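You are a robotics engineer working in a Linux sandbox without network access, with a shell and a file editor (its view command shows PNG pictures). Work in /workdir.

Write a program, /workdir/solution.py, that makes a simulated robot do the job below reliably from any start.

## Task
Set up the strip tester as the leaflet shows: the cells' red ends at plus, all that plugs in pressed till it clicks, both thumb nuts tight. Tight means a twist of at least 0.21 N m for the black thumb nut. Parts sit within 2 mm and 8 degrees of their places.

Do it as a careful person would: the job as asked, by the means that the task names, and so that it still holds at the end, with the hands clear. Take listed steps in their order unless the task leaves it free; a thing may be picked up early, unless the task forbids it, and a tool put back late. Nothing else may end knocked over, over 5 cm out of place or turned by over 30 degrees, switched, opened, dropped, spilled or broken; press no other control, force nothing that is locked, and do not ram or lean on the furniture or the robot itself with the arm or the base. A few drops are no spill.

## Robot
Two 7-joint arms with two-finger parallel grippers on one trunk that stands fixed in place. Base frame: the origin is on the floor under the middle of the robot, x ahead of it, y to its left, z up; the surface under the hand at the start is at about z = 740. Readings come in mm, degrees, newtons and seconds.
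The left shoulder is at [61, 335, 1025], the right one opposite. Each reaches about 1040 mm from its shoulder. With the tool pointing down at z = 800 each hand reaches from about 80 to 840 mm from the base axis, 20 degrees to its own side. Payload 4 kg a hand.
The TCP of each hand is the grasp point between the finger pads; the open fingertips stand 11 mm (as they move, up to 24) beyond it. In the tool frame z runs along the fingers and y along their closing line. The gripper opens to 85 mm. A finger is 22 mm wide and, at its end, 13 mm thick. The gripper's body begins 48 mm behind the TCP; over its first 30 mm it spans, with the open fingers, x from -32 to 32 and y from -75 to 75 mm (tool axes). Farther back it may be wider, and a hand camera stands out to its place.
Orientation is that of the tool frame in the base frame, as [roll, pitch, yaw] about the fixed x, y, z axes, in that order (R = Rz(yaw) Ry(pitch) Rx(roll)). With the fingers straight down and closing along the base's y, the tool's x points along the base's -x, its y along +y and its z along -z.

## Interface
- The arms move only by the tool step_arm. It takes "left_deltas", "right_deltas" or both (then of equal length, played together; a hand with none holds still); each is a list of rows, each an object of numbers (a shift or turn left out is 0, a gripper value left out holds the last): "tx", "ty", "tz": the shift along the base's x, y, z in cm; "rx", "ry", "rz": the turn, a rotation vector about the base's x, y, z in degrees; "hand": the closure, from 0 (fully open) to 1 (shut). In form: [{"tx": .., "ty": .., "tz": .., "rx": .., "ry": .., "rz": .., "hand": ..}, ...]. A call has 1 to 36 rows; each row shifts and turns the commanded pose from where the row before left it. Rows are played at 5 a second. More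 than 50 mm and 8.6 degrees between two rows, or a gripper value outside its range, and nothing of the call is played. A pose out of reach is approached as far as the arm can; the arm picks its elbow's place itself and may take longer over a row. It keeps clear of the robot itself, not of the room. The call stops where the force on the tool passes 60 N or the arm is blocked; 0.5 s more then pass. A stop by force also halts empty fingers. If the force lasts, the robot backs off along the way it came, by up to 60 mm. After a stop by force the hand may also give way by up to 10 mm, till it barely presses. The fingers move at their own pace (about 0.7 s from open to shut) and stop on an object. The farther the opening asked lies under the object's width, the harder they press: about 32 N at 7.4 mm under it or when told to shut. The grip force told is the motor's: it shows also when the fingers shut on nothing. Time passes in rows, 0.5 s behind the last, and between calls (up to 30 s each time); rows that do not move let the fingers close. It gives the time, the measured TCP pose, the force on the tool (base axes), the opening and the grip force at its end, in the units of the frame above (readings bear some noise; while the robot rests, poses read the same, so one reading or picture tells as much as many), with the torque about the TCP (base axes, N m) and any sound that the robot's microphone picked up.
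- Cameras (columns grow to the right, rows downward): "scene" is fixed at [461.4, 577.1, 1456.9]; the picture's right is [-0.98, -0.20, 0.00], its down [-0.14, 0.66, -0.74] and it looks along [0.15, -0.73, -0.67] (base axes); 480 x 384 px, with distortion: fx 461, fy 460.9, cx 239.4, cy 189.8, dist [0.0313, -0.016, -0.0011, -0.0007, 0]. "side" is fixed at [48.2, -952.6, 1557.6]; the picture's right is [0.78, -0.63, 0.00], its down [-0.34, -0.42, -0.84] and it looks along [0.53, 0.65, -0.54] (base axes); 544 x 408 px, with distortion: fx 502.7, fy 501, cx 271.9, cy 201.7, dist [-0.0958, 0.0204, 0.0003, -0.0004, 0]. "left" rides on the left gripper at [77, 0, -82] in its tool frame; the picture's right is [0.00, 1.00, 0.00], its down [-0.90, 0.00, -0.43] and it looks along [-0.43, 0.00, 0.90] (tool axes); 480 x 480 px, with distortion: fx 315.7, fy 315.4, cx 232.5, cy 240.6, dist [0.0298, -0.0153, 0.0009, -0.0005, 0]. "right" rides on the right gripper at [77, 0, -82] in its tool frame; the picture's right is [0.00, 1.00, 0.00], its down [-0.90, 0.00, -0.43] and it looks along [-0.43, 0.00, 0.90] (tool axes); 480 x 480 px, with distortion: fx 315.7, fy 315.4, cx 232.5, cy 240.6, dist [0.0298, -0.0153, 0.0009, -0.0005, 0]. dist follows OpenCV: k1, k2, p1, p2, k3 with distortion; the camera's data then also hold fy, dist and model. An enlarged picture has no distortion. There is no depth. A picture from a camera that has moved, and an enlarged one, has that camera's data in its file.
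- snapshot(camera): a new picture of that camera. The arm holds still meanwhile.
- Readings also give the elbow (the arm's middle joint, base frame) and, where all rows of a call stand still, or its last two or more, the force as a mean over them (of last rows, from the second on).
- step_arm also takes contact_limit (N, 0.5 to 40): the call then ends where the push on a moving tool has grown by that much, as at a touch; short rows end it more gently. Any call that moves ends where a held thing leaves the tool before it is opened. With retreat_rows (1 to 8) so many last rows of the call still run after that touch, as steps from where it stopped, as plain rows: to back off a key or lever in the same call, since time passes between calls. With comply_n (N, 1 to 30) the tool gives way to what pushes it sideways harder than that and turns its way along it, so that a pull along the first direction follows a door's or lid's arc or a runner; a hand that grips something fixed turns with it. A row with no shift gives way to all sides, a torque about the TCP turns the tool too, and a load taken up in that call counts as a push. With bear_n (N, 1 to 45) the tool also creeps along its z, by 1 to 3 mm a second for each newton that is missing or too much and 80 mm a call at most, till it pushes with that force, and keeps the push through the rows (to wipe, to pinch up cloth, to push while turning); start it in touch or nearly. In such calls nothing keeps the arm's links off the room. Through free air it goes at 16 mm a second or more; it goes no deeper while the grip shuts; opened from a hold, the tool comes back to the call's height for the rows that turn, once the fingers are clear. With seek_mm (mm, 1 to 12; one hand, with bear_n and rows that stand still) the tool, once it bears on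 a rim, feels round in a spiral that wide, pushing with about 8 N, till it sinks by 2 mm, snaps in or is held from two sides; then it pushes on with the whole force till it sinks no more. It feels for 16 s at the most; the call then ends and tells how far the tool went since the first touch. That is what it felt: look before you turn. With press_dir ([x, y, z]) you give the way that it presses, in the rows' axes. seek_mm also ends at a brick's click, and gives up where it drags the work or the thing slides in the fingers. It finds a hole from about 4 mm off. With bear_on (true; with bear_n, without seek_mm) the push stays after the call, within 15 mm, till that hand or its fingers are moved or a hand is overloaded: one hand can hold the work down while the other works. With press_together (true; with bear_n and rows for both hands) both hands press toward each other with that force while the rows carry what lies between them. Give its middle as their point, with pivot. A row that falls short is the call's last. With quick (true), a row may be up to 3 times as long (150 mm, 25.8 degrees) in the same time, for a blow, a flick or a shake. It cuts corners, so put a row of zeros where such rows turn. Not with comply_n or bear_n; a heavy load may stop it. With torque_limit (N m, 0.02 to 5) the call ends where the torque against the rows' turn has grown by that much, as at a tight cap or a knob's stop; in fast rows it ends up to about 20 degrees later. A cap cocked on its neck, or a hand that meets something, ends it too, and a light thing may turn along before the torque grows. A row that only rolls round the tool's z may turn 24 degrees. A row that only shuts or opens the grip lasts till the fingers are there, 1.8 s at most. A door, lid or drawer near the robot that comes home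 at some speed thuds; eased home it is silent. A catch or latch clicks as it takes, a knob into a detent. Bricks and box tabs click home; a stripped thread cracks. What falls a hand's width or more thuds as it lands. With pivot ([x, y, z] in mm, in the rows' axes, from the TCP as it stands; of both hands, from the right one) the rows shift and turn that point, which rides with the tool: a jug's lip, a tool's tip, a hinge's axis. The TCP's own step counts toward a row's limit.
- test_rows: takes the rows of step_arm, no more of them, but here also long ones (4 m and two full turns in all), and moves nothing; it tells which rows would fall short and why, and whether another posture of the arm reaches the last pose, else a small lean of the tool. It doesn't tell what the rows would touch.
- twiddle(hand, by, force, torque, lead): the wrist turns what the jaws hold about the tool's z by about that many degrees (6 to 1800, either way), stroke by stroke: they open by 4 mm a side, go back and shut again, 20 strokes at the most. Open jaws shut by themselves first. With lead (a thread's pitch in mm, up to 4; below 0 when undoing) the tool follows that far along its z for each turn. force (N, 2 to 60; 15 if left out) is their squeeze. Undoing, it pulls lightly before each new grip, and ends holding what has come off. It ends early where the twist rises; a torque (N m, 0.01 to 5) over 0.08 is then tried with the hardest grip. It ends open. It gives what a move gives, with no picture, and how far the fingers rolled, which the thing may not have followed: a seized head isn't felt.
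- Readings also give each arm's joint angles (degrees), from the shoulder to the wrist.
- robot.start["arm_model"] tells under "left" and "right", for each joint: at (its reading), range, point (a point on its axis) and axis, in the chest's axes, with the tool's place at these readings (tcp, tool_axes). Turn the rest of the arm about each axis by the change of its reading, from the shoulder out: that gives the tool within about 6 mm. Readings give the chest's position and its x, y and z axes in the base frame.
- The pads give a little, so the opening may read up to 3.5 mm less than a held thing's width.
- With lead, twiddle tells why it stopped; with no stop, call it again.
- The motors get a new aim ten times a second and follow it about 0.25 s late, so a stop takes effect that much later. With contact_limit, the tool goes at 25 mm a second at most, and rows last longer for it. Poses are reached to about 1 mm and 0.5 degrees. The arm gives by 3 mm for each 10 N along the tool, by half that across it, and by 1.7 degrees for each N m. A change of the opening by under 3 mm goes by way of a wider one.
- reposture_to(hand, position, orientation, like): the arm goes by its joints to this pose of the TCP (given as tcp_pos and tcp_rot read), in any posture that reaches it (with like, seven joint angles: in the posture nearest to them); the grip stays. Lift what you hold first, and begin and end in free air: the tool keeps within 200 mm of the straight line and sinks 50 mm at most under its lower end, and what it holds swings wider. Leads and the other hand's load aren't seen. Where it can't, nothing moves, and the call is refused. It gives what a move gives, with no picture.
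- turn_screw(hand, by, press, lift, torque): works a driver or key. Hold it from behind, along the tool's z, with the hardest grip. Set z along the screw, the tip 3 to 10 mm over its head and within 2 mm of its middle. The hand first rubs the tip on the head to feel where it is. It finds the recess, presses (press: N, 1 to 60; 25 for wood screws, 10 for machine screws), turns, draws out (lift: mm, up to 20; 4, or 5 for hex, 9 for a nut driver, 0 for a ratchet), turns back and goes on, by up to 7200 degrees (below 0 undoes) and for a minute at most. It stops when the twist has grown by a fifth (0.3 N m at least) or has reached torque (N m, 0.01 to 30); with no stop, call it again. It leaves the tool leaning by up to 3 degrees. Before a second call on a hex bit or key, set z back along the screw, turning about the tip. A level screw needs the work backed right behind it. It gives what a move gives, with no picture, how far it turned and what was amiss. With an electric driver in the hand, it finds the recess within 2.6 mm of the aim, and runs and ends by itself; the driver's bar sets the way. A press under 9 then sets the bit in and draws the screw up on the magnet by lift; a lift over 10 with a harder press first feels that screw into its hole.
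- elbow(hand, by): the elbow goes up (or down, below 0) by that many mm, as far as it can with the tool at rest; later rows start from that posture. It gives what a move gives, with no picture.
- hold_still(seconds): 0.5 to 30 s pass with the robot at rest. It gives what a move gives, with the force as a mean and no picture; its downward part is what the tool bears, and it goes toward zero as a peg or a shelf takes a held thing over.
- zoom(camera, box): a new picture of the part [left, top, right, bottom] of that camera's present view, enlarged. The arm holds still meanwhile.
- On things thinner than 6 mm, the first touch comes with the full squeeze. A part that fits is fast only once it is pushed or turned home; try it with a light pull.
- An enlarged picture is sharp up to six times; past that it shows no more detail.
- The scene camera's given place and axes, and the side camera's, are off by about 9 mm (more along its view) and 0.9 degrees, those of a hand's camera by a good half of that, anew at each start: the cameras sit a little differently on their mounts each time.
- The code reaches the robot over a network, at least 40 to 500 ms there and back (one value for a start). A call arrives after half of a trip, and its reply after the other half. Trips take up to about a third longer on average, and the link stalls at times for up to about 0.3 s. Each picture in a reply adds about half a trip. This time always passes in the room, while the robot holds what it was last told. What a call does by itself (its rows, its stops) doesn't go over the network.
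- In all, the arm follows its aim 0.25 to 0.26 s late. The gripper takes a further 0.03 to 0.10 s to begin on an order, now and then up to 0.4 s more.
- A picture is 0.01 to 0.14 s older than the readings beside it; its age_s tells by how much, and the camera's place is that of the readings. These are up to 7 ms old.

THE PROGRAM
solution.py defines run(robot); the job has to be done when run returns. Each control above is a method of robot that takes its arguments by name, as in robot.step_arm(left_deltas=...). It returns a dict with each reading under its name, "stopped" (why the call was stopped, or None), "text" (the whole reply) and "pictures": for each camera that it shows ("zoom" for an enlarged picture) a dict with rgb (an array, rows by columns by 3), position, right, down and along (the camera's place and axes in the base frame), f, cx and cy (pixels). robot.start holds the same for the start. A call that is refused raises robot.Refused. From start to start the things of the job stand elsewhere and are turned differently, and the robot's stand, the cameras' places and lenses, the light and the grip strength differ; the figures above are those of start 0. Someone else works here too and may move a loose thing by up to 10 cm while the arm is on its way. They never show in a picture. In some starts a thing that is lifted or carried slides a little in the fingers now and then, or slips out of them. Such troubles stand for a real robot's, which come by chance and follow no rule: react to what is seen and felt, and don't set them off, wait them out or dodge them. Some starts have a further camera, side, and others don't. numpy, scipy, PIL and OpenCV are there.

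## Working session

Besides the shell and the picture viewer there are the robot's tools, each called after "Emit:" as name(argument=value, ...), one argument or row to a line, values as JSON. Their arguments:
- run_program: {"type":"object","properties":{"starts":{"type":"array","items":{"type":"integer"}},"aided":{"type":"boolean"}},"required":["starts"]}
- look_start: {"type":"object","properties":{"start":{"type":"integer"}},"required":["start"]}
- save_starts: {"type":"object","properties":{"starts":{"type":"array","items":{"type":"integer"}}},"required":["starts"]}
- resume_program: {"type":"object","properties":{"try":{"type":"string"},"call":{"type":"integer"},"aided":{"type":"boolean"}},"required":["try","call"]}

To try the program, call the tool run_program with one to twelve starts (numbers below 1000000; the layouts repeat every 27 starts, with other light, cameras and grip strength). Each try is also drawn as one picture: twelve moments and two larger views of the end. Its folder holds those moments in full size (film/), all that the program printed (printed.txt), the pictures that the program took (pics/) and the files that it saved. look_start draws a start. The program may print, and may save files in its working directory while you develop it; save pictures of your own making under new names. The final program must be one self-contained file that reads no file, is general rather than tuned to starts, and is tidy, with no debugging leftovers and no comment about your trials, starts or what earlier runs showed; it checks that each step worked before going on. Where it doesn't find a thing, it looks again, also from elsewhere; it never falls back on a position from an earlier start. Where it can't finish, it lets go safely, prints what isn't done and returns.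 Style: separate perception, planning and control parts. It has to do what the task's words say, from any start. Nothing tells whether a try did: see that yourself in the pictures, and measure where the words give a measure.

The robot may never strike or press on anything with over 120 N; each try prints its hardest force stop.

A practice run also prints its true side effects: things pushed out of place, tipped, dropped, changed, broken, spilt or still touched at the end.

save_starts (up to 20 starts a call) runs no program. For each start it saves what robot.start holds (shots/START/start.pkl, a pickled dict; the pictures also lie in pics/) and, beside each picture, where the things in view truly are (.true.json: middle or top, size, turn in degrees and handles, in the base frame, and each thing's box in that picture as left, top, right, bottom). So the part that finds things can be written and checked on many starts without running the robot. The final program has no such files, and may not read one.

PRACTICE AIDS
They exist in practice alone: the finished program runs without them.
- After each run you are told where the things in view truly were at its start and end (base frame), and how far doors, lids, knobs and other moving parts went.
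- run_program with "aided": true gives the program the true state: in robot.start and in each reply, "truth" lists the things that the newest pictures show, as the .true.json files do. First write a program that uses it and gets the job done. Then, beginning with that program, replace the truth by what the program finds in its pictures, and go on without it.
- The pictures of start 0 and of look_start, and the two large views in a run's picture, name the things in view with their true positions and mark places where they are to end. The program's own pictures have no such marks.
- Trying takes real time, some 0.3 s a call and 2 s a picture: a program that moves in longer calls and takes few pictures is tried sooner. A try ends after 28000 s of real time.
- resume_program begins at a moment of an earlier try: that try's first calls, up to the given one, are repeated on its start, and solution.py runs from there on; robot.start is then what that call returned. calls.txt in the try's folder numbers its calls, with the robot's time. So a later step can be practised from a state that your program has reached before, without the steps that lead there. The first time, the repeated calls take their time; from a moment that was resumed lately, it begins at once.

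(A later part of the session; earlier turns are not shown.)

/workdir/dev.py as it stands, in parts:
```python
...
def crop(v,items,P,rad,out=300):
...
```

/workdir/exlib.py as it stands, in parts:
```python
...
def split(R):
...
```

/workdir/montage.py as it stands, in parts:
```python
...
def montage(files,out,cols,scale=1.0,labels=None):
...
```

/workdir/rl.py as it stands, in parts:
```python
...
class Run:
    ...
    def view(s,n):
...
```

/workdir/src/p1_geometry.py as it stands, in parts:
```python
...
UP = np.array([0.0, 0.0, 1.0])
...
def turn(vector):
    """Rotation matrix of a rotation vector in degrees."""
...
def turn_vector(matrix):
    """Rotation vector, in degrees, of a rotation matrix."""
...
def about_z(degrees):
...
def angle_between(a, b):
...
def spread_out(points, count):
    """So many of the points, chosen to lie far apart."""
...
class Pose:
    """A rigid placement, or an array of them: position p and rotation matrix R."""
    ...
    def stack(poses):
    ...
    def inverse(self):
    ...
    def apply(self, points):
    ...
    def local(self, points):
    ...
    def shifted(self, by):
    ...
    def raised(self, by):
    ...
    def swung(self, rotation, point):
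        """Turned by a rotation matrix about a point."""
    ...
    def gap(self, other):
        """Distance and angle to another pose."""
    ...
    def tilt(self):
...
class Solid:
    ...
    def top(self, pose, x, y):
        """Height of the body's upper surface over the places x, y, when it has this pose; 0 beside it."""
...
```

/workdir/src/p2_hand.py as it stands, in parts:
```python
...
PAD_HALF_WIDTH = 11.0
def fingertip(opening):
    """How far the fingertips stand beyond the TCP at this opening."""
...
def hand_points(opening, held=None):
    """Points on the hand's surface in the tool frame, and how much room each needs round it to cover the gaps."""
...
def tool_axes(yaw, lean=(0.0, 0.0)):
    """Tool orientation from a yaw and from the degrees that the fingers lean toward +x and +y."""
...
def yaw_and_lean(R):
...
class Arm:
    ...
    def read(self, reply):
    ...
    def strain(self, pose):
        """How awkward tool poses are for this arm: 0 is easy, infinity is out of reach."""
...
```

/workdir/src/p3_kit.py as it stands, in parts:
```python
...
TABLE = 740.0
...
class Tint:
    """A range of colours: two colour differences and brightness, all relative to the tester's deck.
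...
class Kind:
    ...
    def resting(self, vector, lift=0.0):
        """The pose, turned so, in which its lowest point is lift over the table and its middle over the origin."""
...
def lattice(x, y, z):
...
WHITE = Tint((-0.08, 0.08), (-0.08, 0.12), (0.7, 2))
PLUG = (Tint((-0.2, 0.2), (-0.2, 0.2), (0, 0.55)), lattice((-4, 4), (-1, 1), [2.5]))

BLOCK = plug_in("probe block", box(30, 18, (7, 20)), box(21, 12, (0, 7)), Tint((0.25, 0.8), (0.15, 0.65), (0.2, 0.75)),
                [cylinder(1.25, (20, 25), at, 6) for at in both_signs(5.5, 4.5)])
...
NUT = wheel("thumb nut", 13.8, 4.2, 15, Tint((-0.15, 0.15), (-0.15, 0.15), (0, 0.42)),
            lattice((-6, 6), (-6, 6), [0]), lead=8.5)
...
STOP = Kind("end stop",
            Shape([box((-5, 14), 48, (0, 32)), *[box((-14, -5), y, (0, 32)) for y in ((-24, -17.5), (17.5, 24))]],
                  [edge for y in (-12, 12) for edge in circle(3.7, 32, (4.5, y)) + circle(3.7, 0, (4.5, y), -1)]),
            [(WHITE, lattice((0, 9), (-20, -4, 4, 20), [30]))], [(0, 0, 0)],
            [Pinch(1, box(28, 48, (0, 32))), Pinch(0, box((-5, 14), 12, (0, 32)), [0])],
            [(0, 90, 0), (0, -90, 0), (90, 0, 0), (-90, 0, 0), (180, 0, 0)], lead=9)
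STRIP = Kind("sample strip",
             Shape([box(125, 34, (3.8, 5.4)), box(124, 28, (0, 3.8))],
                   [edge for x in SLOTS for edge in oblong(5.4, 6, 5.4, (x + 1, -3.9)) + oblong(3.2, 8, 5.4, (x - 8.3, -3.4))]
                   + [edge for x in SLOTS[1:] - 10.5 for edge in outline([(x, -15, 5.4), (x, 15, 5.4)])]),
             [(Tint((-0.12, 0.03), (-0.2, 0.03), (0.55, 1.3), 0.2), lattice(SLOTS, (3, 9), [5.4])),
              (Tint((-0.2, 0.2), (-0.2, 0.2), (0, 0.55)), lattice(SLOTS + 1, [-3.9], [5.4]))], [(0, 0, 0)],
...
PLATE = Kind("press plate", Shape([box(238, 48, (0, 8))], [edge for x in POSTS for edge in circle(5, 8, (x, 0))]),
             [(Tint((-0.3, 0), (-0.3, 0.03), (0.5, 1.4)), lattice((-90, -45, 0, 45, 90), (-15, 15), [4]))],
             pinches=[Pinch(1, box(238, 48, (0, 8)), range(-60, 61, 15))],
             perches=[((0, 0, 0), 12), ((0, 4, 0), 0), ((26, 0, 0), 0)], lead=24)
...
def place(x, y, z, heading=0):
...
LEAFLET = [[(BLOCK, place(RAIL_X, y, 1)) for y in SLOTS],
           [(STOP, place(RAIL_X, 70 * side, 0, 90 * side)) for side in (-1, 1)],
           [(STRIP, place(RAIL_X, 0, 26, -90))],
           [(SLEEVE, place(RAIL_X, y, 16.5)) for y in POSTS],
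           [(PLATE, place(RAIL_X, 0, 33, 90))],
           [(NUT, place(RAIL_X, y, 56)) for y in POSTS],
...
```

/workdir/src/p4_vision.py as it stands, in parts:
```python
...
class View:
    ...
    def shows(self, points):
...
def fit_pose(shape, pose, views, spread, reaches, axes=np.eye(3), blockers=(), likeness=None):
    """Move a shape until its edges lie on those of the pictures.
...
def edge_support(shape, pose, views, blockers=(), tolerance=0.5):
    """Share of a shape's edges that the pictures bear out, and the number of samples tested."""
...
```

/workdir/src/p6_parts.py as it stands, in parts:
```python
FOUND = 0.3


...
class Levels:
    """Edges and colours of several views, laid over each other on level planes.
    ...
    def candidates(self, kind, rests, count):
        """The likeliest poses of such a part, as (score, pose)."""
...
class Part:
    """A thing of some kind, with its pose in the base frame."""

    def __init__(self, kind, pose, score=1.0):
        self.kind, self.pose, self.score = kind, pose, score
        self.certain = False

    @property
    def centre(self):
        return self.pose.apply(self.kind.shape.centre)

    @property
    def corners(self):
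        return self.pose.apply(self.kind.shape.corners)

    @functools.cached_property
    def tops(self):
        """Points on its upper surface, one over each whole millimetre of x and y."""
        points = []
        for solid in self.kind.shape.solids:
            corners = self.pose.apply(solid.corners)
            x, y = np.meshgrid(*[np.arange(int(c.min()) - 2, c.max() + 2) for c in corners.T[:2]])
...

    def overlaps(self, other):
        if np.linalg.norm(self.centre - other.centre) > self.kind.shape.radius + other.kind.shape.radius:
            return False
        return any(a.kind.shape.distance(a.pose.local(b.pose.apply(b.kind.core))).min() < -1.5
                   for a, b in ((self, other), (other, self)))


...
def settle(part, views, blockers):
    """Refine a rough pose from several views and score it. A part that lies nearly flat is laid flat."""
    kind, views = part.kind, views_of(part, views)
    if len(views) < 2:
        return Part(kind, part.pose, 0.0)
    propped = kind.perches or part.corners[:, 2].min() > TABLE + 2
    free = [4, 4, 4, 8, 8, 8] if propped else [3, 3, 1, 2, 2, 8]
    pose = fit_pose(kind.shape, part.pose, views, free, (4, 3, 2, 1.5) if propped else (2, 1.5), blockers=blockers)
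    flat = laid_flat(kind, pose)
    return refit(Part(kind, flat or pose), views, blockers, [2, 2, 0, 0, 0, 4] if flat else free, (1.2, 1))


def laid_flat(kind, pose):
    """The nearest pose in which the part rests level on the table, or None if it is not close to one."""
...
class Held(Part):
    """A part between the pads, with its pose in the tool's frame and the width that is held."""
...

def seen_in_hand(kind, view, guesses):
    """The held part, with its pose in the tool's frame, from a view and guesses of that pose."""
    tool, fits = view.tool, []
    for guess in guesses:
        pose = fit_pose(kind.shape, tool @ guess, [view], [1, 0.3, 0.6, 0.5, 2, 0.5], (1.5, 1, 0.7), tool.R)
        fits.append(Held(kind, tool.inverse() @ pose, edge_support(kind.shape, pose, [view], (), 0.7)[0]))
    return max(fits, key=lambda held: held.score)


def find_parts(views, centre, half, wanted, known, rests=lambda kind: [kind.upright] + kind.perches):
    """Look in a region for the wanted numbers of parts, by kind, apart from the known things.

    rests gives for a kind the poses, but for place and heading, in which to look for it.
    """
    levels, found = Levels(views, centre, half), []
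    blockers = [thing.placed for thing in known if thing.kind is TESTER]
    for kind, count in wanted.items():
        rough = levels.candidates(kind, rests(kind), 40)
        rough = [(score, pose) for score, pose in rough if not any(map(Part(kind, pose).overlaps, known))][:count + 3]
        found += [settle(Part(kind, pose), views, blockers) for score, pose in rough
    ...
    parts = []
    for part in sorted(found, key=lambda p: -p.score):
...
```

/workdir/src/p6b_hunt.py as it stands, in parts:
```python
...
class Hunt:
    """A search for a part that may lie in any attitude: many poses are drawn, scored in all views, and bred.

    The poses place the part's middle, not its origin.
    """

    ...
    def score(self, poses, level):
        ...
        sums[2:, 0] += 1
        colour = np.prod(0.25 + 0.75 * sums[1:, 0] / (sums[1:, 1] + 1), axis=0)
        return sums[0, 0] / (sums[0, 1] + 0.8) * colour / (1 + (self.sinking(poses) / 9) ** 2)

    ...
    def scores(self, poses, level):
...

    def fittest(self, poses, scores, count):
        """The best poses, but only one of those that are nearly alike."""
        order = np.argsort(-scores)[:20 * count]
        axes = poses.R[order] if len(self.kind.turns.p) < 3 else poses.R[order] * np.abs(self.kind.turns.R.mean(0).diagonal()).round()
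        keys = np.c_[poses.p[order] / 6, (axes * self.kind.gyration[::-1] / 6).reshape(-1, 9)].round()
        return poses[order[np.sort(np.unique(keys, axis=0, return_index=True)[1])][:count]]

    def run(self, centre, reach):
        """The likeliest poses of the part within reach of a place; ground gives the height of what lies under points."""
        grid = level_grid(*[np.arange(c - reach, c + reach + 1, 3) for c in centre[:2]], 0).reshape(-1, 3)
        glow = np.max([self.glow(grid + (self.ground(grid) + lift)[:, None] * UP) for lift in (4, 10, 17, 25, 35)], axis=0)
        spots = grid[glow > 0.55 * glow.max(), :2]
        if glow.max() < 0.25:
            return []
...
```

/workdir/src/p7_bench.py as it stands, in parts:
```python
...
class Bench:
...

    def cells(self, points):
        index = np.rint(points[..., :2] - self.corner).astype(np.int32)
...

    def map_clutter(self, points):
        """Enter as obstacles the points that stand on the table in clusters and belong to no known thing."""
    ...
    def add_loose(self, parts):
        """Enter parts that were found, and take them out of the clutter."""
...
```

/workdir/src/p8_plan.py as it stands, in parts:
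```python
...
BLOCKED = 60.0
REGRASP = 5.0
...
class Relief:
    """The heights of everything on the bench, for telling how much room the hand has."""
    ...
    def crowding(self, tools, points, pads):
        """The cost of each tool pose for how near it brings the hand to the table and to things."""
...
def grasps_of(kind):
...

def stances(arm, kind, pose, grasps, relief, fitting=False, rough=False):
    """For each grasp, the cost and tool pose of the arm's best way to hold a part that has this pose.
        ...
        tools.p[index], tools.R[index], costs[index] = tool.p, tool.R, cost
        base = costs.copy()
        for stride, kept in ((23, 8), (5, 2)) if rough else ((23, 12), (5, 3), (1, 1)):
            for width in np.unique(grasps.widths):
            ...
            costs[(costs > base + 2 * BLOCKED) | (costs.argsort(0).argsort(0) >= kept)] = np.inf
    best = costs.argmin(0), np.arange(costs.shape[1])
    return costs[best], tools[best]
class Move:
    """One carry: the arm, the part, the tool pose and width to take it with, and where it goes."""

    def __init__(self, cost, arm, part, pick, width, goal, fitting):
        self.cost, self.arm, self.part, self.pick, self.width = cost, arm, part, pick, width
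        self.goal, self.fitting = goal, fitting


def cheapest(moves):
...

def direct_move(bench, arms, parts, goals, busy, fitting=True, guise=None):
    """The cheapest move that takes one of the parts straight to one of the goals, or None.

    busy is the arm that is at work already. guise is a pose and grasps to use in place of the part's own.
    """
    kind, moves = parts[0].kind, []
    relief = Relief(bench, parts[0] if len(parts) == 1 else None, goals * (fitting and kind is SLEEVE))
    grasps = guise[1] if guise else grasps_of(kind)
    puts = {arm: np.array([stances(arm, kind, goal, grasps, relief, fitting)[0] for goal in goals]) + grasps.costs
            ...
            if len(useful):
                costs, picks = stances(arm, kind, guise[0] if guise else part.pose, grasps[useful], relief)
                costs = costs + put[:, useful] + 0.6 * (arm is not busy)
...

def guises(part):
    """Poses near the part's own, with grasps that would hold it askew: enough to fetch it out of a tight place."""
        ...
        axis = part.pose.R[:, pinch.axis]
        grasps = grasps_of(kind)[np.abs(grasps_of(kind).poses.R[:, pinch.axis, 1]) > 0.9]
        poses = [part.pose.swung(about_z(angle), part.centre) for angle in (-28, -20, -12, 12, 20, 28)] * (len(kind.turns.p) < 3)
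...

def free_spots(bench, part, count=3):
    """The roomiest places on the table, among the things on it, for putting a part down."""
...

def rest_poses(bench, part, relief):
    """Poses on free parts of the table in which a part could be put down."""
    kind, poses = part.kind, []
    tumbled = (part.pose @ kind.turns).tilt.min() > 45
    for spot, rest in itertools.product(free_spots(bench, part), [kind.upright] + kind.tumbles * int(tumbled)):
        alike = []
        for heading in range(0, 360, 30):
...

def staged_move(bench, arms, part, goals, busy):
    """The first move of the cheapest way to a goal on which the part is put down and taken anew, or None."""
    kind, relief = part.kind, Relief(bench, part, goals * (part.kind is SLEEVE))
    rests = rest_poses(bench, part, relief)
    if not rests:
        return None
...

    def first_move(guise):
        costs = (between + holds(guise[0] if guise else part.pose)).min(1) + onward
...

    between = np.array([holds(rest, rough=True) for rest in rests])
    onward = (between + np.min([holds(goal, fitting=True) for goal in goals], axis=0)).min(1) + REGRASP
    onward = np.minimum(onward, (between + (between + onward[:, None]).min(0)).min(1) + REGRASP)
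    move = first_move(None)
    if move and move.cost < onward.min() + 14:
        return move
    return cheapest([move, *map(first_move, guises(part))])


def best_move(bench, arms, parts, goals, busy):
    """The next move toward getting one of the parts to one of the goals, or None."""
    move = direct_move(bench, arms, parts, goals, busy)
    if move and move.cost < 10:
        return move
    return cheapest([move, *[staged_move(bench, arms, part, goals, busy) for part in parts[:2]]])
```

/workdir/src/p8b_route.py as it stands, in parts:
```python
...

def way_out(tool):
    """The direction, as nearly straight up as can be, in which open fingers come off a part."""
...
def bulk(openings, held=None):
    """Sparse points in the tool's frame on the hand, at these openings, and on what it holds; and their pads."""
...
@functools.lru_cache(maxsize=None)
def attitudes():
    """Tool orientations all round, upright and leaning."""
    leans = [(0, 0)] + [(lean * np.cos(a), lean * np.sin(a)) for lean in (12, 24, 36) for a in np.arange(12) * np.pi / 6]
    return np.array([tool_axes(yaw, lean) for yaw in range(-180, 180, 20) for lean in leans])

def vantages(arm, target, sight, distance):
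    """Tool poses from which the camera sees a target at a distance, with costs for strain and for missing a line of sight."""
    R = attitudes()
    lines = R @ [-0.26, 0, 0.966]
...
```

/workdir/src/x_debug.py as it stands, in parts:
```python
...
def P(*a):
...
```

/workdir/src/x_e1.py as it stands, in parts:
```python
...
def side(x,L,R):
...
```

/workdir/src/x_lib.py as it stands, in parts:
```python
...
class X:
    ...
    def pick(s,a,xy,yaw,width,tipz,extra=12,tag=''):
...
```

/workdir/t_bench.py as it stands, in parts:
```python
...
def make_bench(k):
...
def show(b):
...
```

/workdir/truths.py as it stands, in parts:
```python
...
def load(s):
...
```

View /workdir/v/a.png

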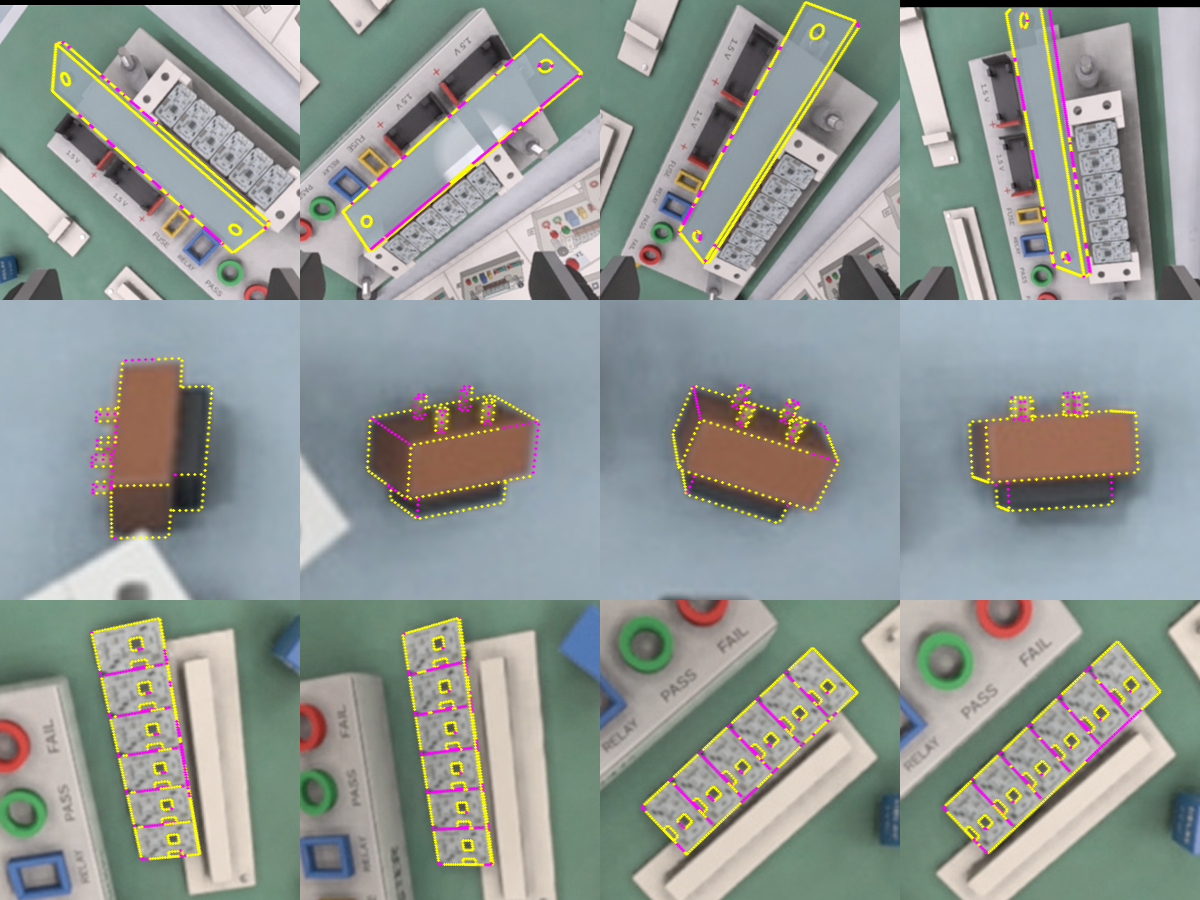

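```bash
cd /workdir && python3 - <<'E'
s=open('src/p3_kit.py').read()
s=s.replace("PLUG = (Tint((-0.2, 0.2), (-0.2, 0.2), (0, 0.55))","PLUG = (Tint((-0.3, 0.2), (-0.4, 0.2), (0, 0.55))")
open('src/p3_kit.py','w').write(s)

s=open('src/p6b_hunt.py').read()
s=s.replace('''        colour = np.prod(0.25 + 0.75 * sums[1:, 0] / (sums[1:, 1] + 1), axis=0)
''','''        fits = sums[1:, 0] / (sums[1:, 1] + 1)
        colour = (0.1 + 0.9 * fits[0]) * np.prod(0.35 + 0.65 * fits[1:], axis=0)
''')
old=s[s.index("    def fittest("):s.index("    def run(")]
s=s.replace(old,'''    def fittest(self, poses, scores, count):
        """The best poses, but only one of those that are nearly alike, and not all from one place."""
        order = np.argsort(-scores)[:20 * count]
        axes = poses.R[order] * (np.abs(self.kind.turns.R.diagonal(0, 1, 2)).min(0) > 0.9) * self.kind.gyration[::-1]
        keys = np.c_[poses.p[order], np.abs(axes).reshape(-1, 9), 9 * np.sign(axes[:, :, 2])] / 6
        order = order[np.sort(np.unique(keys.round(), axis=0, return_index=True)[1])]
        crowd, merit = collections.Counter(), []
        for index, key in zip(order, map(tuple, (poses.p[order, :2] / 30).round())):
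            crowd[key] += 1
            merit.append(scores[index] / (1 + crowd[key] / count))
        return poses[order[np.argsort(merit)[::-1][:count]]]

''')
s=s.replace('"""The likeliest poses of the part within reach of a place; ground gives the height of what lies under points."""','"""The likeliest poses of the part within reach of a place."""')
s=s.replace("    The poses place the part's middle, not its origin.\n","    The poses place the part's middle, not its origin. ground gives the height of what lies under points.\n")
s+='''

def likeliest(kind, views, centre, reach, ground, known, guesses=()):
    """Where the views may show such a part within reach of a place, apart from the known things: the best first."""
    if len(views) < 2:
        return []
    flat = Levels(views, centre, [reach + kind.shape.radius] * 2).candidates(kind, [kind.upright, *kind.tumbles, *kind.perches], 30)
    flat = [pose for _, pose in flat if not any(map(Part(kind, pose).overlaps, known))][:4]
    blockers = [thing.placed for thing in known]
    parts = [settle(Part(kind, pose), views, blockers) for pose in [*guesses, *flat, *Hunt(kind, views, centre, ground).run(centre, reach)]]
    found = []
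    for part in sorted(parts, key=lambda part: -part.score):
        if part.score > FOUND and not any(map(part.overlaps, known + found)):
            found.append(part)
    return found
'''
open('src/p6b_hunt.py','w').write(s)

s=open('src/p6_parts.py').read()
s=s.replace("FOUND = 0.3\n","FOUND, SURE = 0.3, 0.6\n")
s=s.replace("    propped = kind.perches or part.corners[:, 2].min() > TABLE + 2\n","    propped = kind.perches or not laid_flat(kind, part.pose)\n")
s=s.replace('''def find_parts(views, centre, half, wanted, known, rests=lambda kind: [kind.upright] + kind.perches):
    """Look in a region for the wanted numbers of parts, by kind, apart from the known things.

    rests gives for a kind the poses, but for place and heading, in which to look for it.
    """''','''def find_parts(views, centre, half, wanted, known):
    """Look in a region for the wanted numbers of upright parts, by kind, apart from the known things."""''')
s=s.replace("levels.candidates(kind, rests(kind), 40)","levels.candidates(kind, [kind.upright, *kind.perches], 40)")
s=s.replace('''    """A thing of some kind, with its pose in the base frame."""

    def __init__(self, kind, pose, score=1.0):
        self.kind, self.pose, self.score = kind, pose, score
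        self.certain = False
''','''    """A thing of some kind, with its pose in the base frame.

    examined tells that it was seen closely from several sides, and slack that it has yet to be pressed or tightened.
    """

    def __init__(self, kind, pose, score=1.0):
        self.kind, self.pose, self.score = kind, pose, score
        self.examined = self.slack = False
''')
s=s.replace('''    def overlaps(self, other):''','''    def sits_at(self, place, distance, angle):
        """Whether it is within a distance and an angle of a pose, or of one that is alike."""
        return (np.linalg.norm(self.centre - place.apply(self.kind.shape.centre)) < distance
                and min(Pose(R=R).gap(Pose(R=place.R))[1] for R in self.pose.R @ self.kind.turns.R) < angle + 8 * (len(self.kind.turns.p) > 2))

    def overlaps(self, other):''')
old=s[s.index("def seen_in_hand("):s.index("def find_parts(")]
s=s.replace(old,'''def seen_in_hand(held, view):
    """The held part as a view shows it. Where it doesn't fit well, it's looked for as if it had slid in the fingers."""
    shape, tool = held.kind.shape, view.tool

    def fitted(x, z, angle):
        guess = held.pose.swung(turn([0, angle, 0]), [0, 0, fingertip(held.width) - 5]).shifted([x, 0, z])
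        spread, reaches = ([2, 0.3, 2, 0.5, 4, 0.5], (2.5, 1.5, 1, 0.7)) if x or z or angle else ([1, 0.3, 0.6, 0.5, 2, 0.5], (1.5, 1, 0.7))
        pose = fit_pose(shape, tool @ guess, [view], spread, reaches, tool.R)
        return Held(held.kind, tool.inverse() @ pose, edge_support(shape, pose, [view], (), 0.7)[0])

    seen = fitted(0, 0, 0)
    if seen.score < 0.75:
        slid = max(itertools.starmap(fitted, lattice((-4, 0, 4), (-3, 1, 5, 9), (-12, 0, 12))), key=lambda held: held.score)
        if slid.score > max(seen.score + 0.2, SURE):
            return slid
    return seen


''')
open('src/p6_parts.py','w').write(s)

s=open('src/p7_bench.py').read()
s=s.replace('''    def cells(self, points):''','''    @property
    def strays(self):
        """The loose parts that lie on the tester."""
        return [part for part in self.loose if (np.abs(self.tester.pose.local(part.pose.apply(part.kind.core)) - [0, 0, 60])
                                                < [72, 136, 60]).all(1).any()]

    def cells(self, points):''')
s=s.replace('''    def map_clutter(self, points):''','''    def ground(self):
        """A function that gives the height of what a falling part would land on under some points."""
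        heights = np.maximum(self.heights(self.fixed + self.loose), np.where(self.clutter > TABLE + 50, self.clutter, TABLE))
        return lambda points: heights[self.cells(points)]

    def map_clutter(self, points):''')
open('src/p7_bench.py','w').write(s)

s=open('src/p8_plan.py').read()
# pruning shared by stances and snatch
old=s[s.index("        base = costs.copy()\n"):s.index("    best = costs.argmin(0)")]
s=s.replace(old,"        costs = with_crowding(costs, tools, grasps.widths, relief, (8, 2) if rough else (12, 3, 1))\n")
s=s.replace('''def stances(arm''','''def with_crowding(base, tools, widths, relief, keeps):
    """Costs of tool poses that hold these widths, with their crowding added.

    The hand is checked ever more finely, and each time only so many poses are kept in each column.
    """
    costs = base.copy()
    for stride, kept in zip((23, 5, 1), keeps):
        for width in np.unique(widths):
            chosen = np.isfinite(costs) & (widths == width)
            points, pads = hand_points(round(width + 6), round(width))
            costs[chosen] = base[chosen] + relief.crowding(tools[chosen], points[::stride], pads[::stride])
        costs[(costs > base + 2 * BLOCKED) | (costs.argsort(0).argsort(0) >= kept)] = np.inf
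    return costs


def stances(arm''',1)
s=s.replace('''    """One carry: the arm, the part, the tool pose and width to take it with, and where it goes."""

    def __init__(self, cost, arm, part, pick, width, goal, fitting):''','''    """One carry: the arm, the part, the tool pose and width to take it with, and where it goes.

    Without a goal the part is only fetched to some free spot, however it comes to sit in the fingers.
    """

    def __init__(self, cost, arm, part, pick, width, goal=None, fitting=False):''')
s=s.replace('''busy, fitting=True, guise=None):
    """The cheapest move that takes one of the parts straight to one of the goals, or None.

    busy is the arm that is at work already. guise is a pose and grasps to use in place of the part's own.
    """''','''busy, fitting=True):
    """The cheapest move that takes one of the parts straight to one of the goals, or None. busy is the arm at work."""''')
s=s.replace("grasps = guise[1] if guise else grasps_of(kind)","grasps = grasps_of(kind)").replace("stances(arm, kind, guise[0] if guise else part.pose, grasps[useful]","stances(arm, kind, part.pose, grasps[useful]")
old=s[s.index("def guises(part):"):s.index("def free_spots(")]
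s=s.replace(old,'''def loose_holds(points, R):
    """The holds that a tool, turned so, can take on a body given by points about its middle.

    Gives rows of the TCP's place in the tool's axes, the width, and a cost for a poor hold.
    """
    x, y, z = np.float32(points @ R).T
    slides = np.arange(7 * np.ceil(x.min() / 7) - 7, x.max() + 7, 7, np.float32)
    tips = np.arange(z.min() + 2.5, z.max() + 4, max(np.ptp(z) / 14, 1.5), np.float32)
    inside = np.minimum(PAD_HALF_WIDTH - np.abs(x - slides[:, None, None]), tips[:, None] - z)
    high, low = ([np.where(inside > margin, sign * y, -99).max(2) for margin in (0, 2, 4.5)] for sign in (1, -1))
    width, *narrower = np.add(high, low)
    i, j = np.nonzero((width > 4) & (width < 70) & (width - narrower[0] < 2.6))
    inside, width, high, low = inside[i, j], width[i, j], high[0][i, j], low[0][i, j]
    touch = [(inside > 0) & (sign * y > side[:, None] - 1) for sign, side in ((1, high), (-1, low))]
    one, other = (mask @ np.c_[x, y, z] / mask.sum(1, keepdims=True) for mask in touch)
    lever = np.abs((one + other) / 2 @ np.cross(R[2], [0, 1, 0])) / (10 + 0.4 * np.linalg.norm(points, axis=1).max())
    cost = ((width - narrower[0][i, j]) / 1.2) ** 2 + np.minimum(width - narrower[1][i, j], 8) / 4 + 2 * lever ** 2
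    cost += 5 * (np.linalg.norm((one - other)[:, ::2], axis=1) / width) ** 2 + np.maximum(tips[j] - np.where(inside > 0, z, 999).min(1) - 38, 0)
    return np.c_[slides[i], (high - low) / 2, tips[j] - fingertip(width), width, cost]


def fetching_move(bench, arms, part, busy):
    """The cheapest way to get hold of a part anyhow, so as to fetch it out of a tight place; or None."""
    points = np.vstack([spread_out(part.tops[part.tops[:, 2] > TABLE], 400), spread_out(part.pose.apply(part.kind.shape.points), 300)])
    longest = part.pose.R[:, np.ptp(part.kind.body, axis=0).argmax()]
    turns = about_z(np.degrees(np.arctan2(longest[1], longest[0]))) @ attitudes(15, (15, 30, 45, 58))
    holds = [loose_holds(points - part.centre, R) for R in turns]
    R, holds = np.repeat(turns, list(map(len, holds)), 0), np.vstack(holds)
    tools, widths = Pose(part.centre, R) @ Pose(holds[:, :3]), 2 * np.ceil(holds[:, 3] / 2)
    relief, moves = Relief(bench, part), []
    for arm in arms:
        costs = holds[:, 4] + arm.strain(tools.raised(10)) + (angle_between(R[:, :, 2], -UP) / 45) ** 2 + 0.6 * (arm is not busy)
        costs = with_crowding(costs, tools, widths, relief, (3000, 300, 1))
        moves.append(Move(costs.min() + 3 * REGRASP, arm, part, tools[costs.argmin()], widths[costs.argmin()]))
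    return cheapest(moves)


''')
old=s[s.index("def rest_poses("):s.index("def staged_move(")]
s=s.replace(old,'''def rest_poses(bench, part, relief, rests):
    """Poses on free parts of the table, turned all round from the given ones, in which a part could be put down."""
    kind, poses = part.kind, []
    for spot, rest in itertools.product(free_spots(bench, part), rests):
        alike = []
        for heading in range(0, 360, 30):
            pose = Pose([*spot, 0], about_z(heading)) @ rest
            new = not any(np.abs(R - pose.R).max((1, 2)).min() < 1e-3 for R in alike)
            if new and (relief.layers[4][bench.cells(pose.apply(kind.shape.points))] < TABLE).all():
                alike.append(pose.R @ kind.turns.R)
                poses.append(pose)
    return poses


def spare_stance(bench, arm, held):
    """The best tool pose for putting down what the hand holds, in the attitude that it has; or None."""
    relief, part = Relief(bench), Part(held.kind, arm.pose @ held.pose)
    tips = arm.pose.apply(hand_points(round(arm.opening))[0])[:, 2].min()
    rest = held.kind.resting(turn_vector(part.pose.R), max(part.corners[:, 2].min() - tips + 3, 0))
    tools = [pose @ held.pose.inverse() for pose in rest_poses(bench, part, relief, [rest])]
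    tools += [tool.swung(about_z(angle), tool.apply(held.centre)) for tool in tools for angle in (90, 180, 270)
              if angle == 180 or held.kind.shape.radius < 30]
    if not tools:
        return None
    tools = Pose.stack(tools)
    costs = arm.strain(tools.raised(20)) + relief.crowding(tools, *bulk([arm.opening, arm.opening + 12]))
    costs += np.linalg.norm(tools.p - arm.pose.p, axis=1) / 200 + np.linalg.norm(tools.R - arm.pose.R, axis=(1, 2)) / 2
    return tools[costs.argmin()] if costs.min() < BLOCKED else None


''')
s=s.replace('''    rests = rest_poses(bench, part, relief)
    if not rests''','''    tumbled = (part.pose @ kind.turns).tilt.min() > 45
    rests = rest_poses(bench, part, relief, [kind.upright] + kind.tumbles * int(tumbled))
    if not rests''')
old=s[s.index("    def first_move(guise):"):]
s=s.replace(old,'''    between = np.array([holds(rest, rough=True) for rest in rests])
    onward = (between + np.min([holds(goal, fitting=True) for goal in goals], axis=0)).min(1) + REGRASP
    onward = np.minimum(onward, (between + (between + onward[:, None]).min(0)).min(1) + REGRASP)
    costs, moves = (between + holds(part.pose)).min(1) + onward, []
    for index in np.argsort(costs)[:2]:
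        move = np.isfinite(costs[index]) and direct_move(bench, arms, [part], [rests[index]], busy, False)
        if move:
            move.cost += onward[index]
            move.onward = onward.min() - REGRASP
            moves.append(move)
    return cheapest(moves)


def best_move(bench, arms, parts, goals, busy, direct=True):
    """The next move toward getting one of the parts to one of the goals, or None. Unless direct, it ends on the table."""
    move = direct_move(bench, arms, parts, goals, busy) if direct else None
    if not move or move.cost > 10:
        move = cheapest([move, *[staged_move(bench, arms, part, goals, busy) for part in parts[:2]]])
    if not move or move.cost > 3 * REGRASP:
        move = cheapest([move, *[fetching_move(bench, arms, part, busy) for part in parts[:2] if cramped(bench, part)]])
    return move
''')
s=s.replace("            move.onward = onward.min() - REGRASP\n","")
s=s.replace('''def best_move(''','''def cramped(bench, arms, part):
    """Whether there is no good way to take a part by two of its faces where it lies."""
    grasps, relief = grasps_of(part.kind), Relief(bench, part)
    return min((stances(arm, part.kind, part.pose, grasps, relief)[0] + grasps.costs).min() for arm in arms) > 6


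def best_move(''').replace("cramped(bench, part)","cramped(bench, arms, part)")
open('src/p8_plan.py','w').write(s)

s=open('src/p8b_route.py').read()
old=s[:s.index("def way_out(")]
s=s.replace(old,'''def open_places(bench):
    """For each step of the leaflet, the kinds and poses of the places that are still empty."""
    places = [[(kind, bench.tester.pose @ pose) for kind, pose in step] for step in LEAFLET]
    return [[(kind, pose) for kind, pose in step if not any(part.kind is kind and part.sits_at(pose, 9, 9) for part in bench.fitted)]
            for step in places]


def next_places(bench):
    """The kind to fit next by the leaflet, and the places that are open to it.

    The row of blocks grows outward from one slot, so that no block has to go between two others.
    """
    step = next(filter(None, open_places(bench)))
    kind = step[0][0]
    places = [pose for other, pose in step if other is kind]
    if kind is BLOCK:
        places = ([pose for pose in places if any(np.linalg.norm(part.pose.p - pose.p) < 25 for part in bench.fitted)]
                  or [min(places, key=lambda pose: abs(pose.p[1]))])
    return kind, places


''')
s=s.replace('''def attitudes():
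    """Tool orientations all round, upright and leaning."""
    leans = [(0, 0)] + [(lean * np.cos(a), lean * np.sin(a)) for lean in (12, 24, 36) for a in np.arange(12) * np.pi / 6]
    return np.array([tool_axes(yaw, lean) for yaw in range(-180, 180, 20) for lean in leans])''','''def attitudes(step, leans):
    """Tool orientations all round, step degrees apart: upright, and leaning by so much to all sides."""
    leans = [(0, 0)] + [(lean * np.cos(a), lean * np.sin(a)) for lean in leans for a in np.arange(12) * np.pi / 6]
    return np.array([tool_axes(yaw, lean) for yaw in range(-180, 180, step) for lean in leans])''')
s=s.replace("R = attitudes()","R = attitudes(20, (12, 24, 36))")
open('src/p8b_route.py','w').write(s)
E
cat > t_fetch.py <<'E'
exec(open('t_bench.py').read().rsplit("if __name__",1)[0])
exec(open('rl.py').read().split("\n",1)[1])
def ps(p): y,l=yaw_and_lean(p.R);return f'{p.p.round()} y{y:.0f} l{l.round().astype(int)}'
def go(b,arms,part):
    t=time.time();m=fetching_move(b,arms,part,None);print(part.kind.name,part.centre.round(),'cramped',cramped(b,arms,part),m and (round(m.cost-15,1),m.arm.name,ps(m.pick),m.width,round(Relief(b,part).crowding(m.pick[None],*hand_points(round(m.width+6),round(m.width)))[0],1)),f'{time.time()-t:.1f}s');return m
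if __name__=='__main__':
    r=Run('runs/017_start126');go(r.b,list(r.arms.values()),[p for p in r.b.loose if p.kind is STRIP][0])
    r=Run('runs/017_start114');b=r.b;b.loose=[p for p in b.loose if p.kind is not PLATE];V=[r.view(n) for n in range(56,60)]
    t=time.time();P=likeliest(PLATE,V,np.array([468,-110,765.]),170,b.ground(),b.fixed+b.loose);print([(p.centre.round(),round(p.score,2)) for p in P],time.time()-t);b.add_loose(P[:1]);print(b.strays);go(b,list(r.arms.values()),P[0])
    b,arms=make_bench(1);[go(b,arms,p) for p in b.loose if p.kind is NUT]
    b,arms=make_bench(11);[go(b,arms,p) for p in b.loose if p.kind is STOP]
E
export OMP_NUM_THREADS=1 OPENBLAS_NUM_THREADS=1; python3 t_fetch.py
```

```text
sample strip [514.  15. 745.] cramped True (np.float64(11.2), 'left', '[499. -45. 770.] y137 l[ 7 13]', np.float64(14.0), np.float64(2.8)) 12.8s
[(array([467., -93., 792.]), np.float64(0.79)), (array([379., -94., 764.]), np.float64(0.48)), (array([ 584., -117.,  764.]), np.float64(0.46)), (array([510., -79., 814.]), np.float64(0.37)), (array([637., -89., 751.]), np.float64(0.36)), (array([566., -95., 781.]), np.float64(0.31)), (array([ 687., -215.,  753.]), np.float64(0.31))] 39.41767930984497
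[<__main__.Part object at 0x7fda6ddf6d60>]
press plate [467. -93. 792.] cramped True (np.float64(2.1), 'left', '[472.  17. 821.] y165 l[  0 -15]', np.float64(32.0), np.float64(0.0)) 15.7s
thumb nut [ 803. -112.  747.] cramped False (np.float64(0.7), 'right', '[ 798. -116.  771.] y-147 l[13  8]', np.float64(28.0), np.float64(0.0)) 6.2s
thumb nut [ 912. -180.  747.] cramped True (np.float64(68.0), 'right', '[ 894. -180.  767.] y177 l[58 -3]', np.float64(28.0), np.float64(64.5)) 4.8s
end stop [712. 132. 756.] cramped False (np.float64(0.6), 'left', '[712. 132. 764.] y-146 l[0 0]', np.float64(56.0), np.float64(0.0)) 7.9s
end stop [945. 148. 756.] cramped True (np.float64(4.2), 'left', '[908. 146. 783.] y151 l[29 -7]', np.float64(8.0), np.float64(1.2)) 5.9ssrc/p8_plan.py:188: RuntimeWarning: invalid value encountered in divide
  one, other = (mask @ np.c_[x, y, z] / mask.sum(1, keepdims=True) for mask in touch)
```

```bash
cd /workdir && python3 - <<'E'
s=open('src/p8_plan.py').read()
old=s[s.index("def loose_holds("):s.index("    longest = part.pose.R")]
s=s.replace(old,'''def loose_holds(part, R):
    """The holds that a tool, turned so, can take on a part, whether or not they are on two faces.

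    Gives rows of the TCP's place from the part's middle in the tool's axes, the width, and a cost for a poor hold.
    """
    shape, local = part.kind.shape, Pose(part.centre, R).inverse() @ part.pose
    corners = local.apply(shape.corners)
    xs, zs = np.arange(corners[:, 0].min() - 17, corners[:, 0].max() + 18), np.arange(corners[:, 2].min(), corners[:, 2].max() + 5)[:42]
    x, z = np.meshgrid(xs, zs, indexing="ij")
    windows = np.arange(11, len(xs) - 11, 4)[:, None] + np.arange(-11, 12)
    sides = [np.max([solid.top(Pose([0, 0, 500], turn([90 * sign, 0, 0])) @ local, x, -sign * z) for solid in shape.solids[:3]], 0)[windows] - 500
             for sign in (1, -1)]
    (high, *higher), (low, *lower) = ([np.maximum.accumulate(side[:, k:23 - k].max(1), 1)[:, 4 - k:len(zs) - k] for k in (0, 2, 4)] for side in sides)
    width = high + low
    slope, taper = width - higher[0] - lower[0], np.minimum(width - higher[1] - lower[1], 8)
    i, j = np.nonzero((width > 4) & (width < 70) & (slope < 2.2) & (np.arange(width.shape[1]) % 2 == 0))
    touch = [(side[i] > outer[i, j, None, None] - 1) & (zs <= zs[4 + j, None, None]) for side, outer in zip(sides, (high, low))]
    one, other = (np.c_[(mask.sum(2) * xs[windows[i]]).sum(1), 0 * i, mask.sum(1) @ zs] / mask.sum((1, 2))[:, None] for mask in touch)
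    lever = (one + other) / 2 @ np.cross(R[2], [0, 1, 0]) / (10 + 0.4 * shape.radius)
    cost = slope[i, j] ** 2 + taper[i, j] / 4 + 2 * lever ** 2 + 5 * ((one - other) ** 2).sum(1) / width[i, j] ** 2
    return np.c_[xs[windows[i, 11]], (high - low)[i, j] / 2, zs[4 + j] - fingertip(width[i, j]), width[i, j], cost]


def fetching_move(bench, arms, part, busy):
    """The cheapest way to get hold of a part anyhow, so as to fetch it out of a tight place; or None."""
''')
s=s.replace("loose_holds(points - part.centre, R)","loose_holds(part, R)")
open('src/p8_plan.py','w').write(s)
s=open('t_fetch.py').read()
s=s.replace("""    t=time.time();P=likeliest(PLATE,V,np.array([468,-110,765.]),170,b.ground(),b.fixed+b.loose);print([(p.centre.round(),round(p.score,2)) for p in P],time.time()-t);b.add_loose(P[:1]);print(b.strays);go(b,list(r.arms.values()),P[0])""",
"""    if not os.path.exists('/tmp/pl.pkl'):P=likeliest(PLATE,V,np.array([468,-110,765.]),170,b.ground(),b.fixed+b.loose);pickle.dump((P[0].pose.p,P[0].pose.R),open('/tmp/pl.pkl','wb'))
    P=[Part(PLATE,Pose(*pickle.load(open('/tmp/pl.pkl','rb'))))];b.add_loose(P[:1]);go(b,list(r.arms.values()),P[0])""")
s=s.replace("(round(m.cost-15,1),m.arm.name,ps(m.pick),m.width,round(Relief(b,part).crowding(m.pick[None],*hand_points(round(m.width+6),round(m.width)))[0],1))","f'{m.cost-15:.1f} {m.arm.name} {ps(m.pick)} w{m.width} crowd {Relief(b,part).crowding(m.pick[None],*hand_points(round(m.width+6),round(m.width)))[0]:.1f}'")
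open('t_fetch.py','w').write(s)
E
export OMP_NUM_THREADS=1 OPENBLAS_NUM_THREADS=1; python3 t_fetch.py; python3 - <<'E'
exec(open('t_bench.py').read().rsplit("if __name__",1)[0])
s,T,arms,V=pickle.load(open('cal/1.pkl','rb'));b,A=make_bench(1)
P=np.array([912,-180,747.]);W=[v for v in V if v.shows(P[None])[0]]
o=[crop(v,[],P,130,400) for v in W[-2:]]
im=show(b);c=b.cells(P);r0,c0=b.SIZE[0]-1-c[0],b.SIZE[1]-1-c[1]
o.append(cv2.resize(im[max(r0-200,0):r0+200,c0-200:c0+200],(400,400)));montage(o,'v/a.png',3,1.)
print(b.clutter[c[0]-120:c[0]+41:20,c[1]-100:c[1]+101:20].astype(int)[::-1,::-1])
E
```

```text
sample strip [514.  15. 745.] cramped True 10.6 left [517. -52. 765.] y92 l[0 0] w34.0 crowd 2.4 15.6s
press plate [467. -93. 792.] cramped True 4.7 left [457.  23. 801.] y-105 l[58  0] w54.0 crowd 0.0 14.3s
thumb nut [ 803. -112.  747.] cramped False 0.7 right [ 800. -113.  770.] y-177 l[15  1] w28.0 crowd 0.0 8.7s
thumb nut [ 912. -180.  747.] cramped True 68.0 right [ 897. -180.  772.] y177 l[58 -3] w28.0 crowd 64.5 7.8s
end stop [712. 132. 756.] cramped False 0.6 left [712. 132. 779.] y-176 l[0 0] w48.0 crowd 0.0 14.3s
end stop [945. 148. 756.] cramped True 3.1 left [907. 147. 787.] y-44 l[29 -7] w10.0 crowd 0.0 11.9s
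[[923 929 946   0   0   0   0   0 966 966 967]
 [883 889 906   0   0   0   0   0 926 926 927]
 [847 849 866   0   0   0   0   0 886 886 887]
 [803 809 827   0   0   0   0   0 846 846 847]
 [777 775 760   0   0   0   0   0 809 813 813]
 [  0   0   0   0   0   0   0   0 775   0   0]
 [  0   0   0   0   0   0   0   0   0   0   0]
 [  0   0   0   0   0   0   0   0   0   0   0]
 [  0   0   0   0   0   0   0   0   0   0   0]]
```

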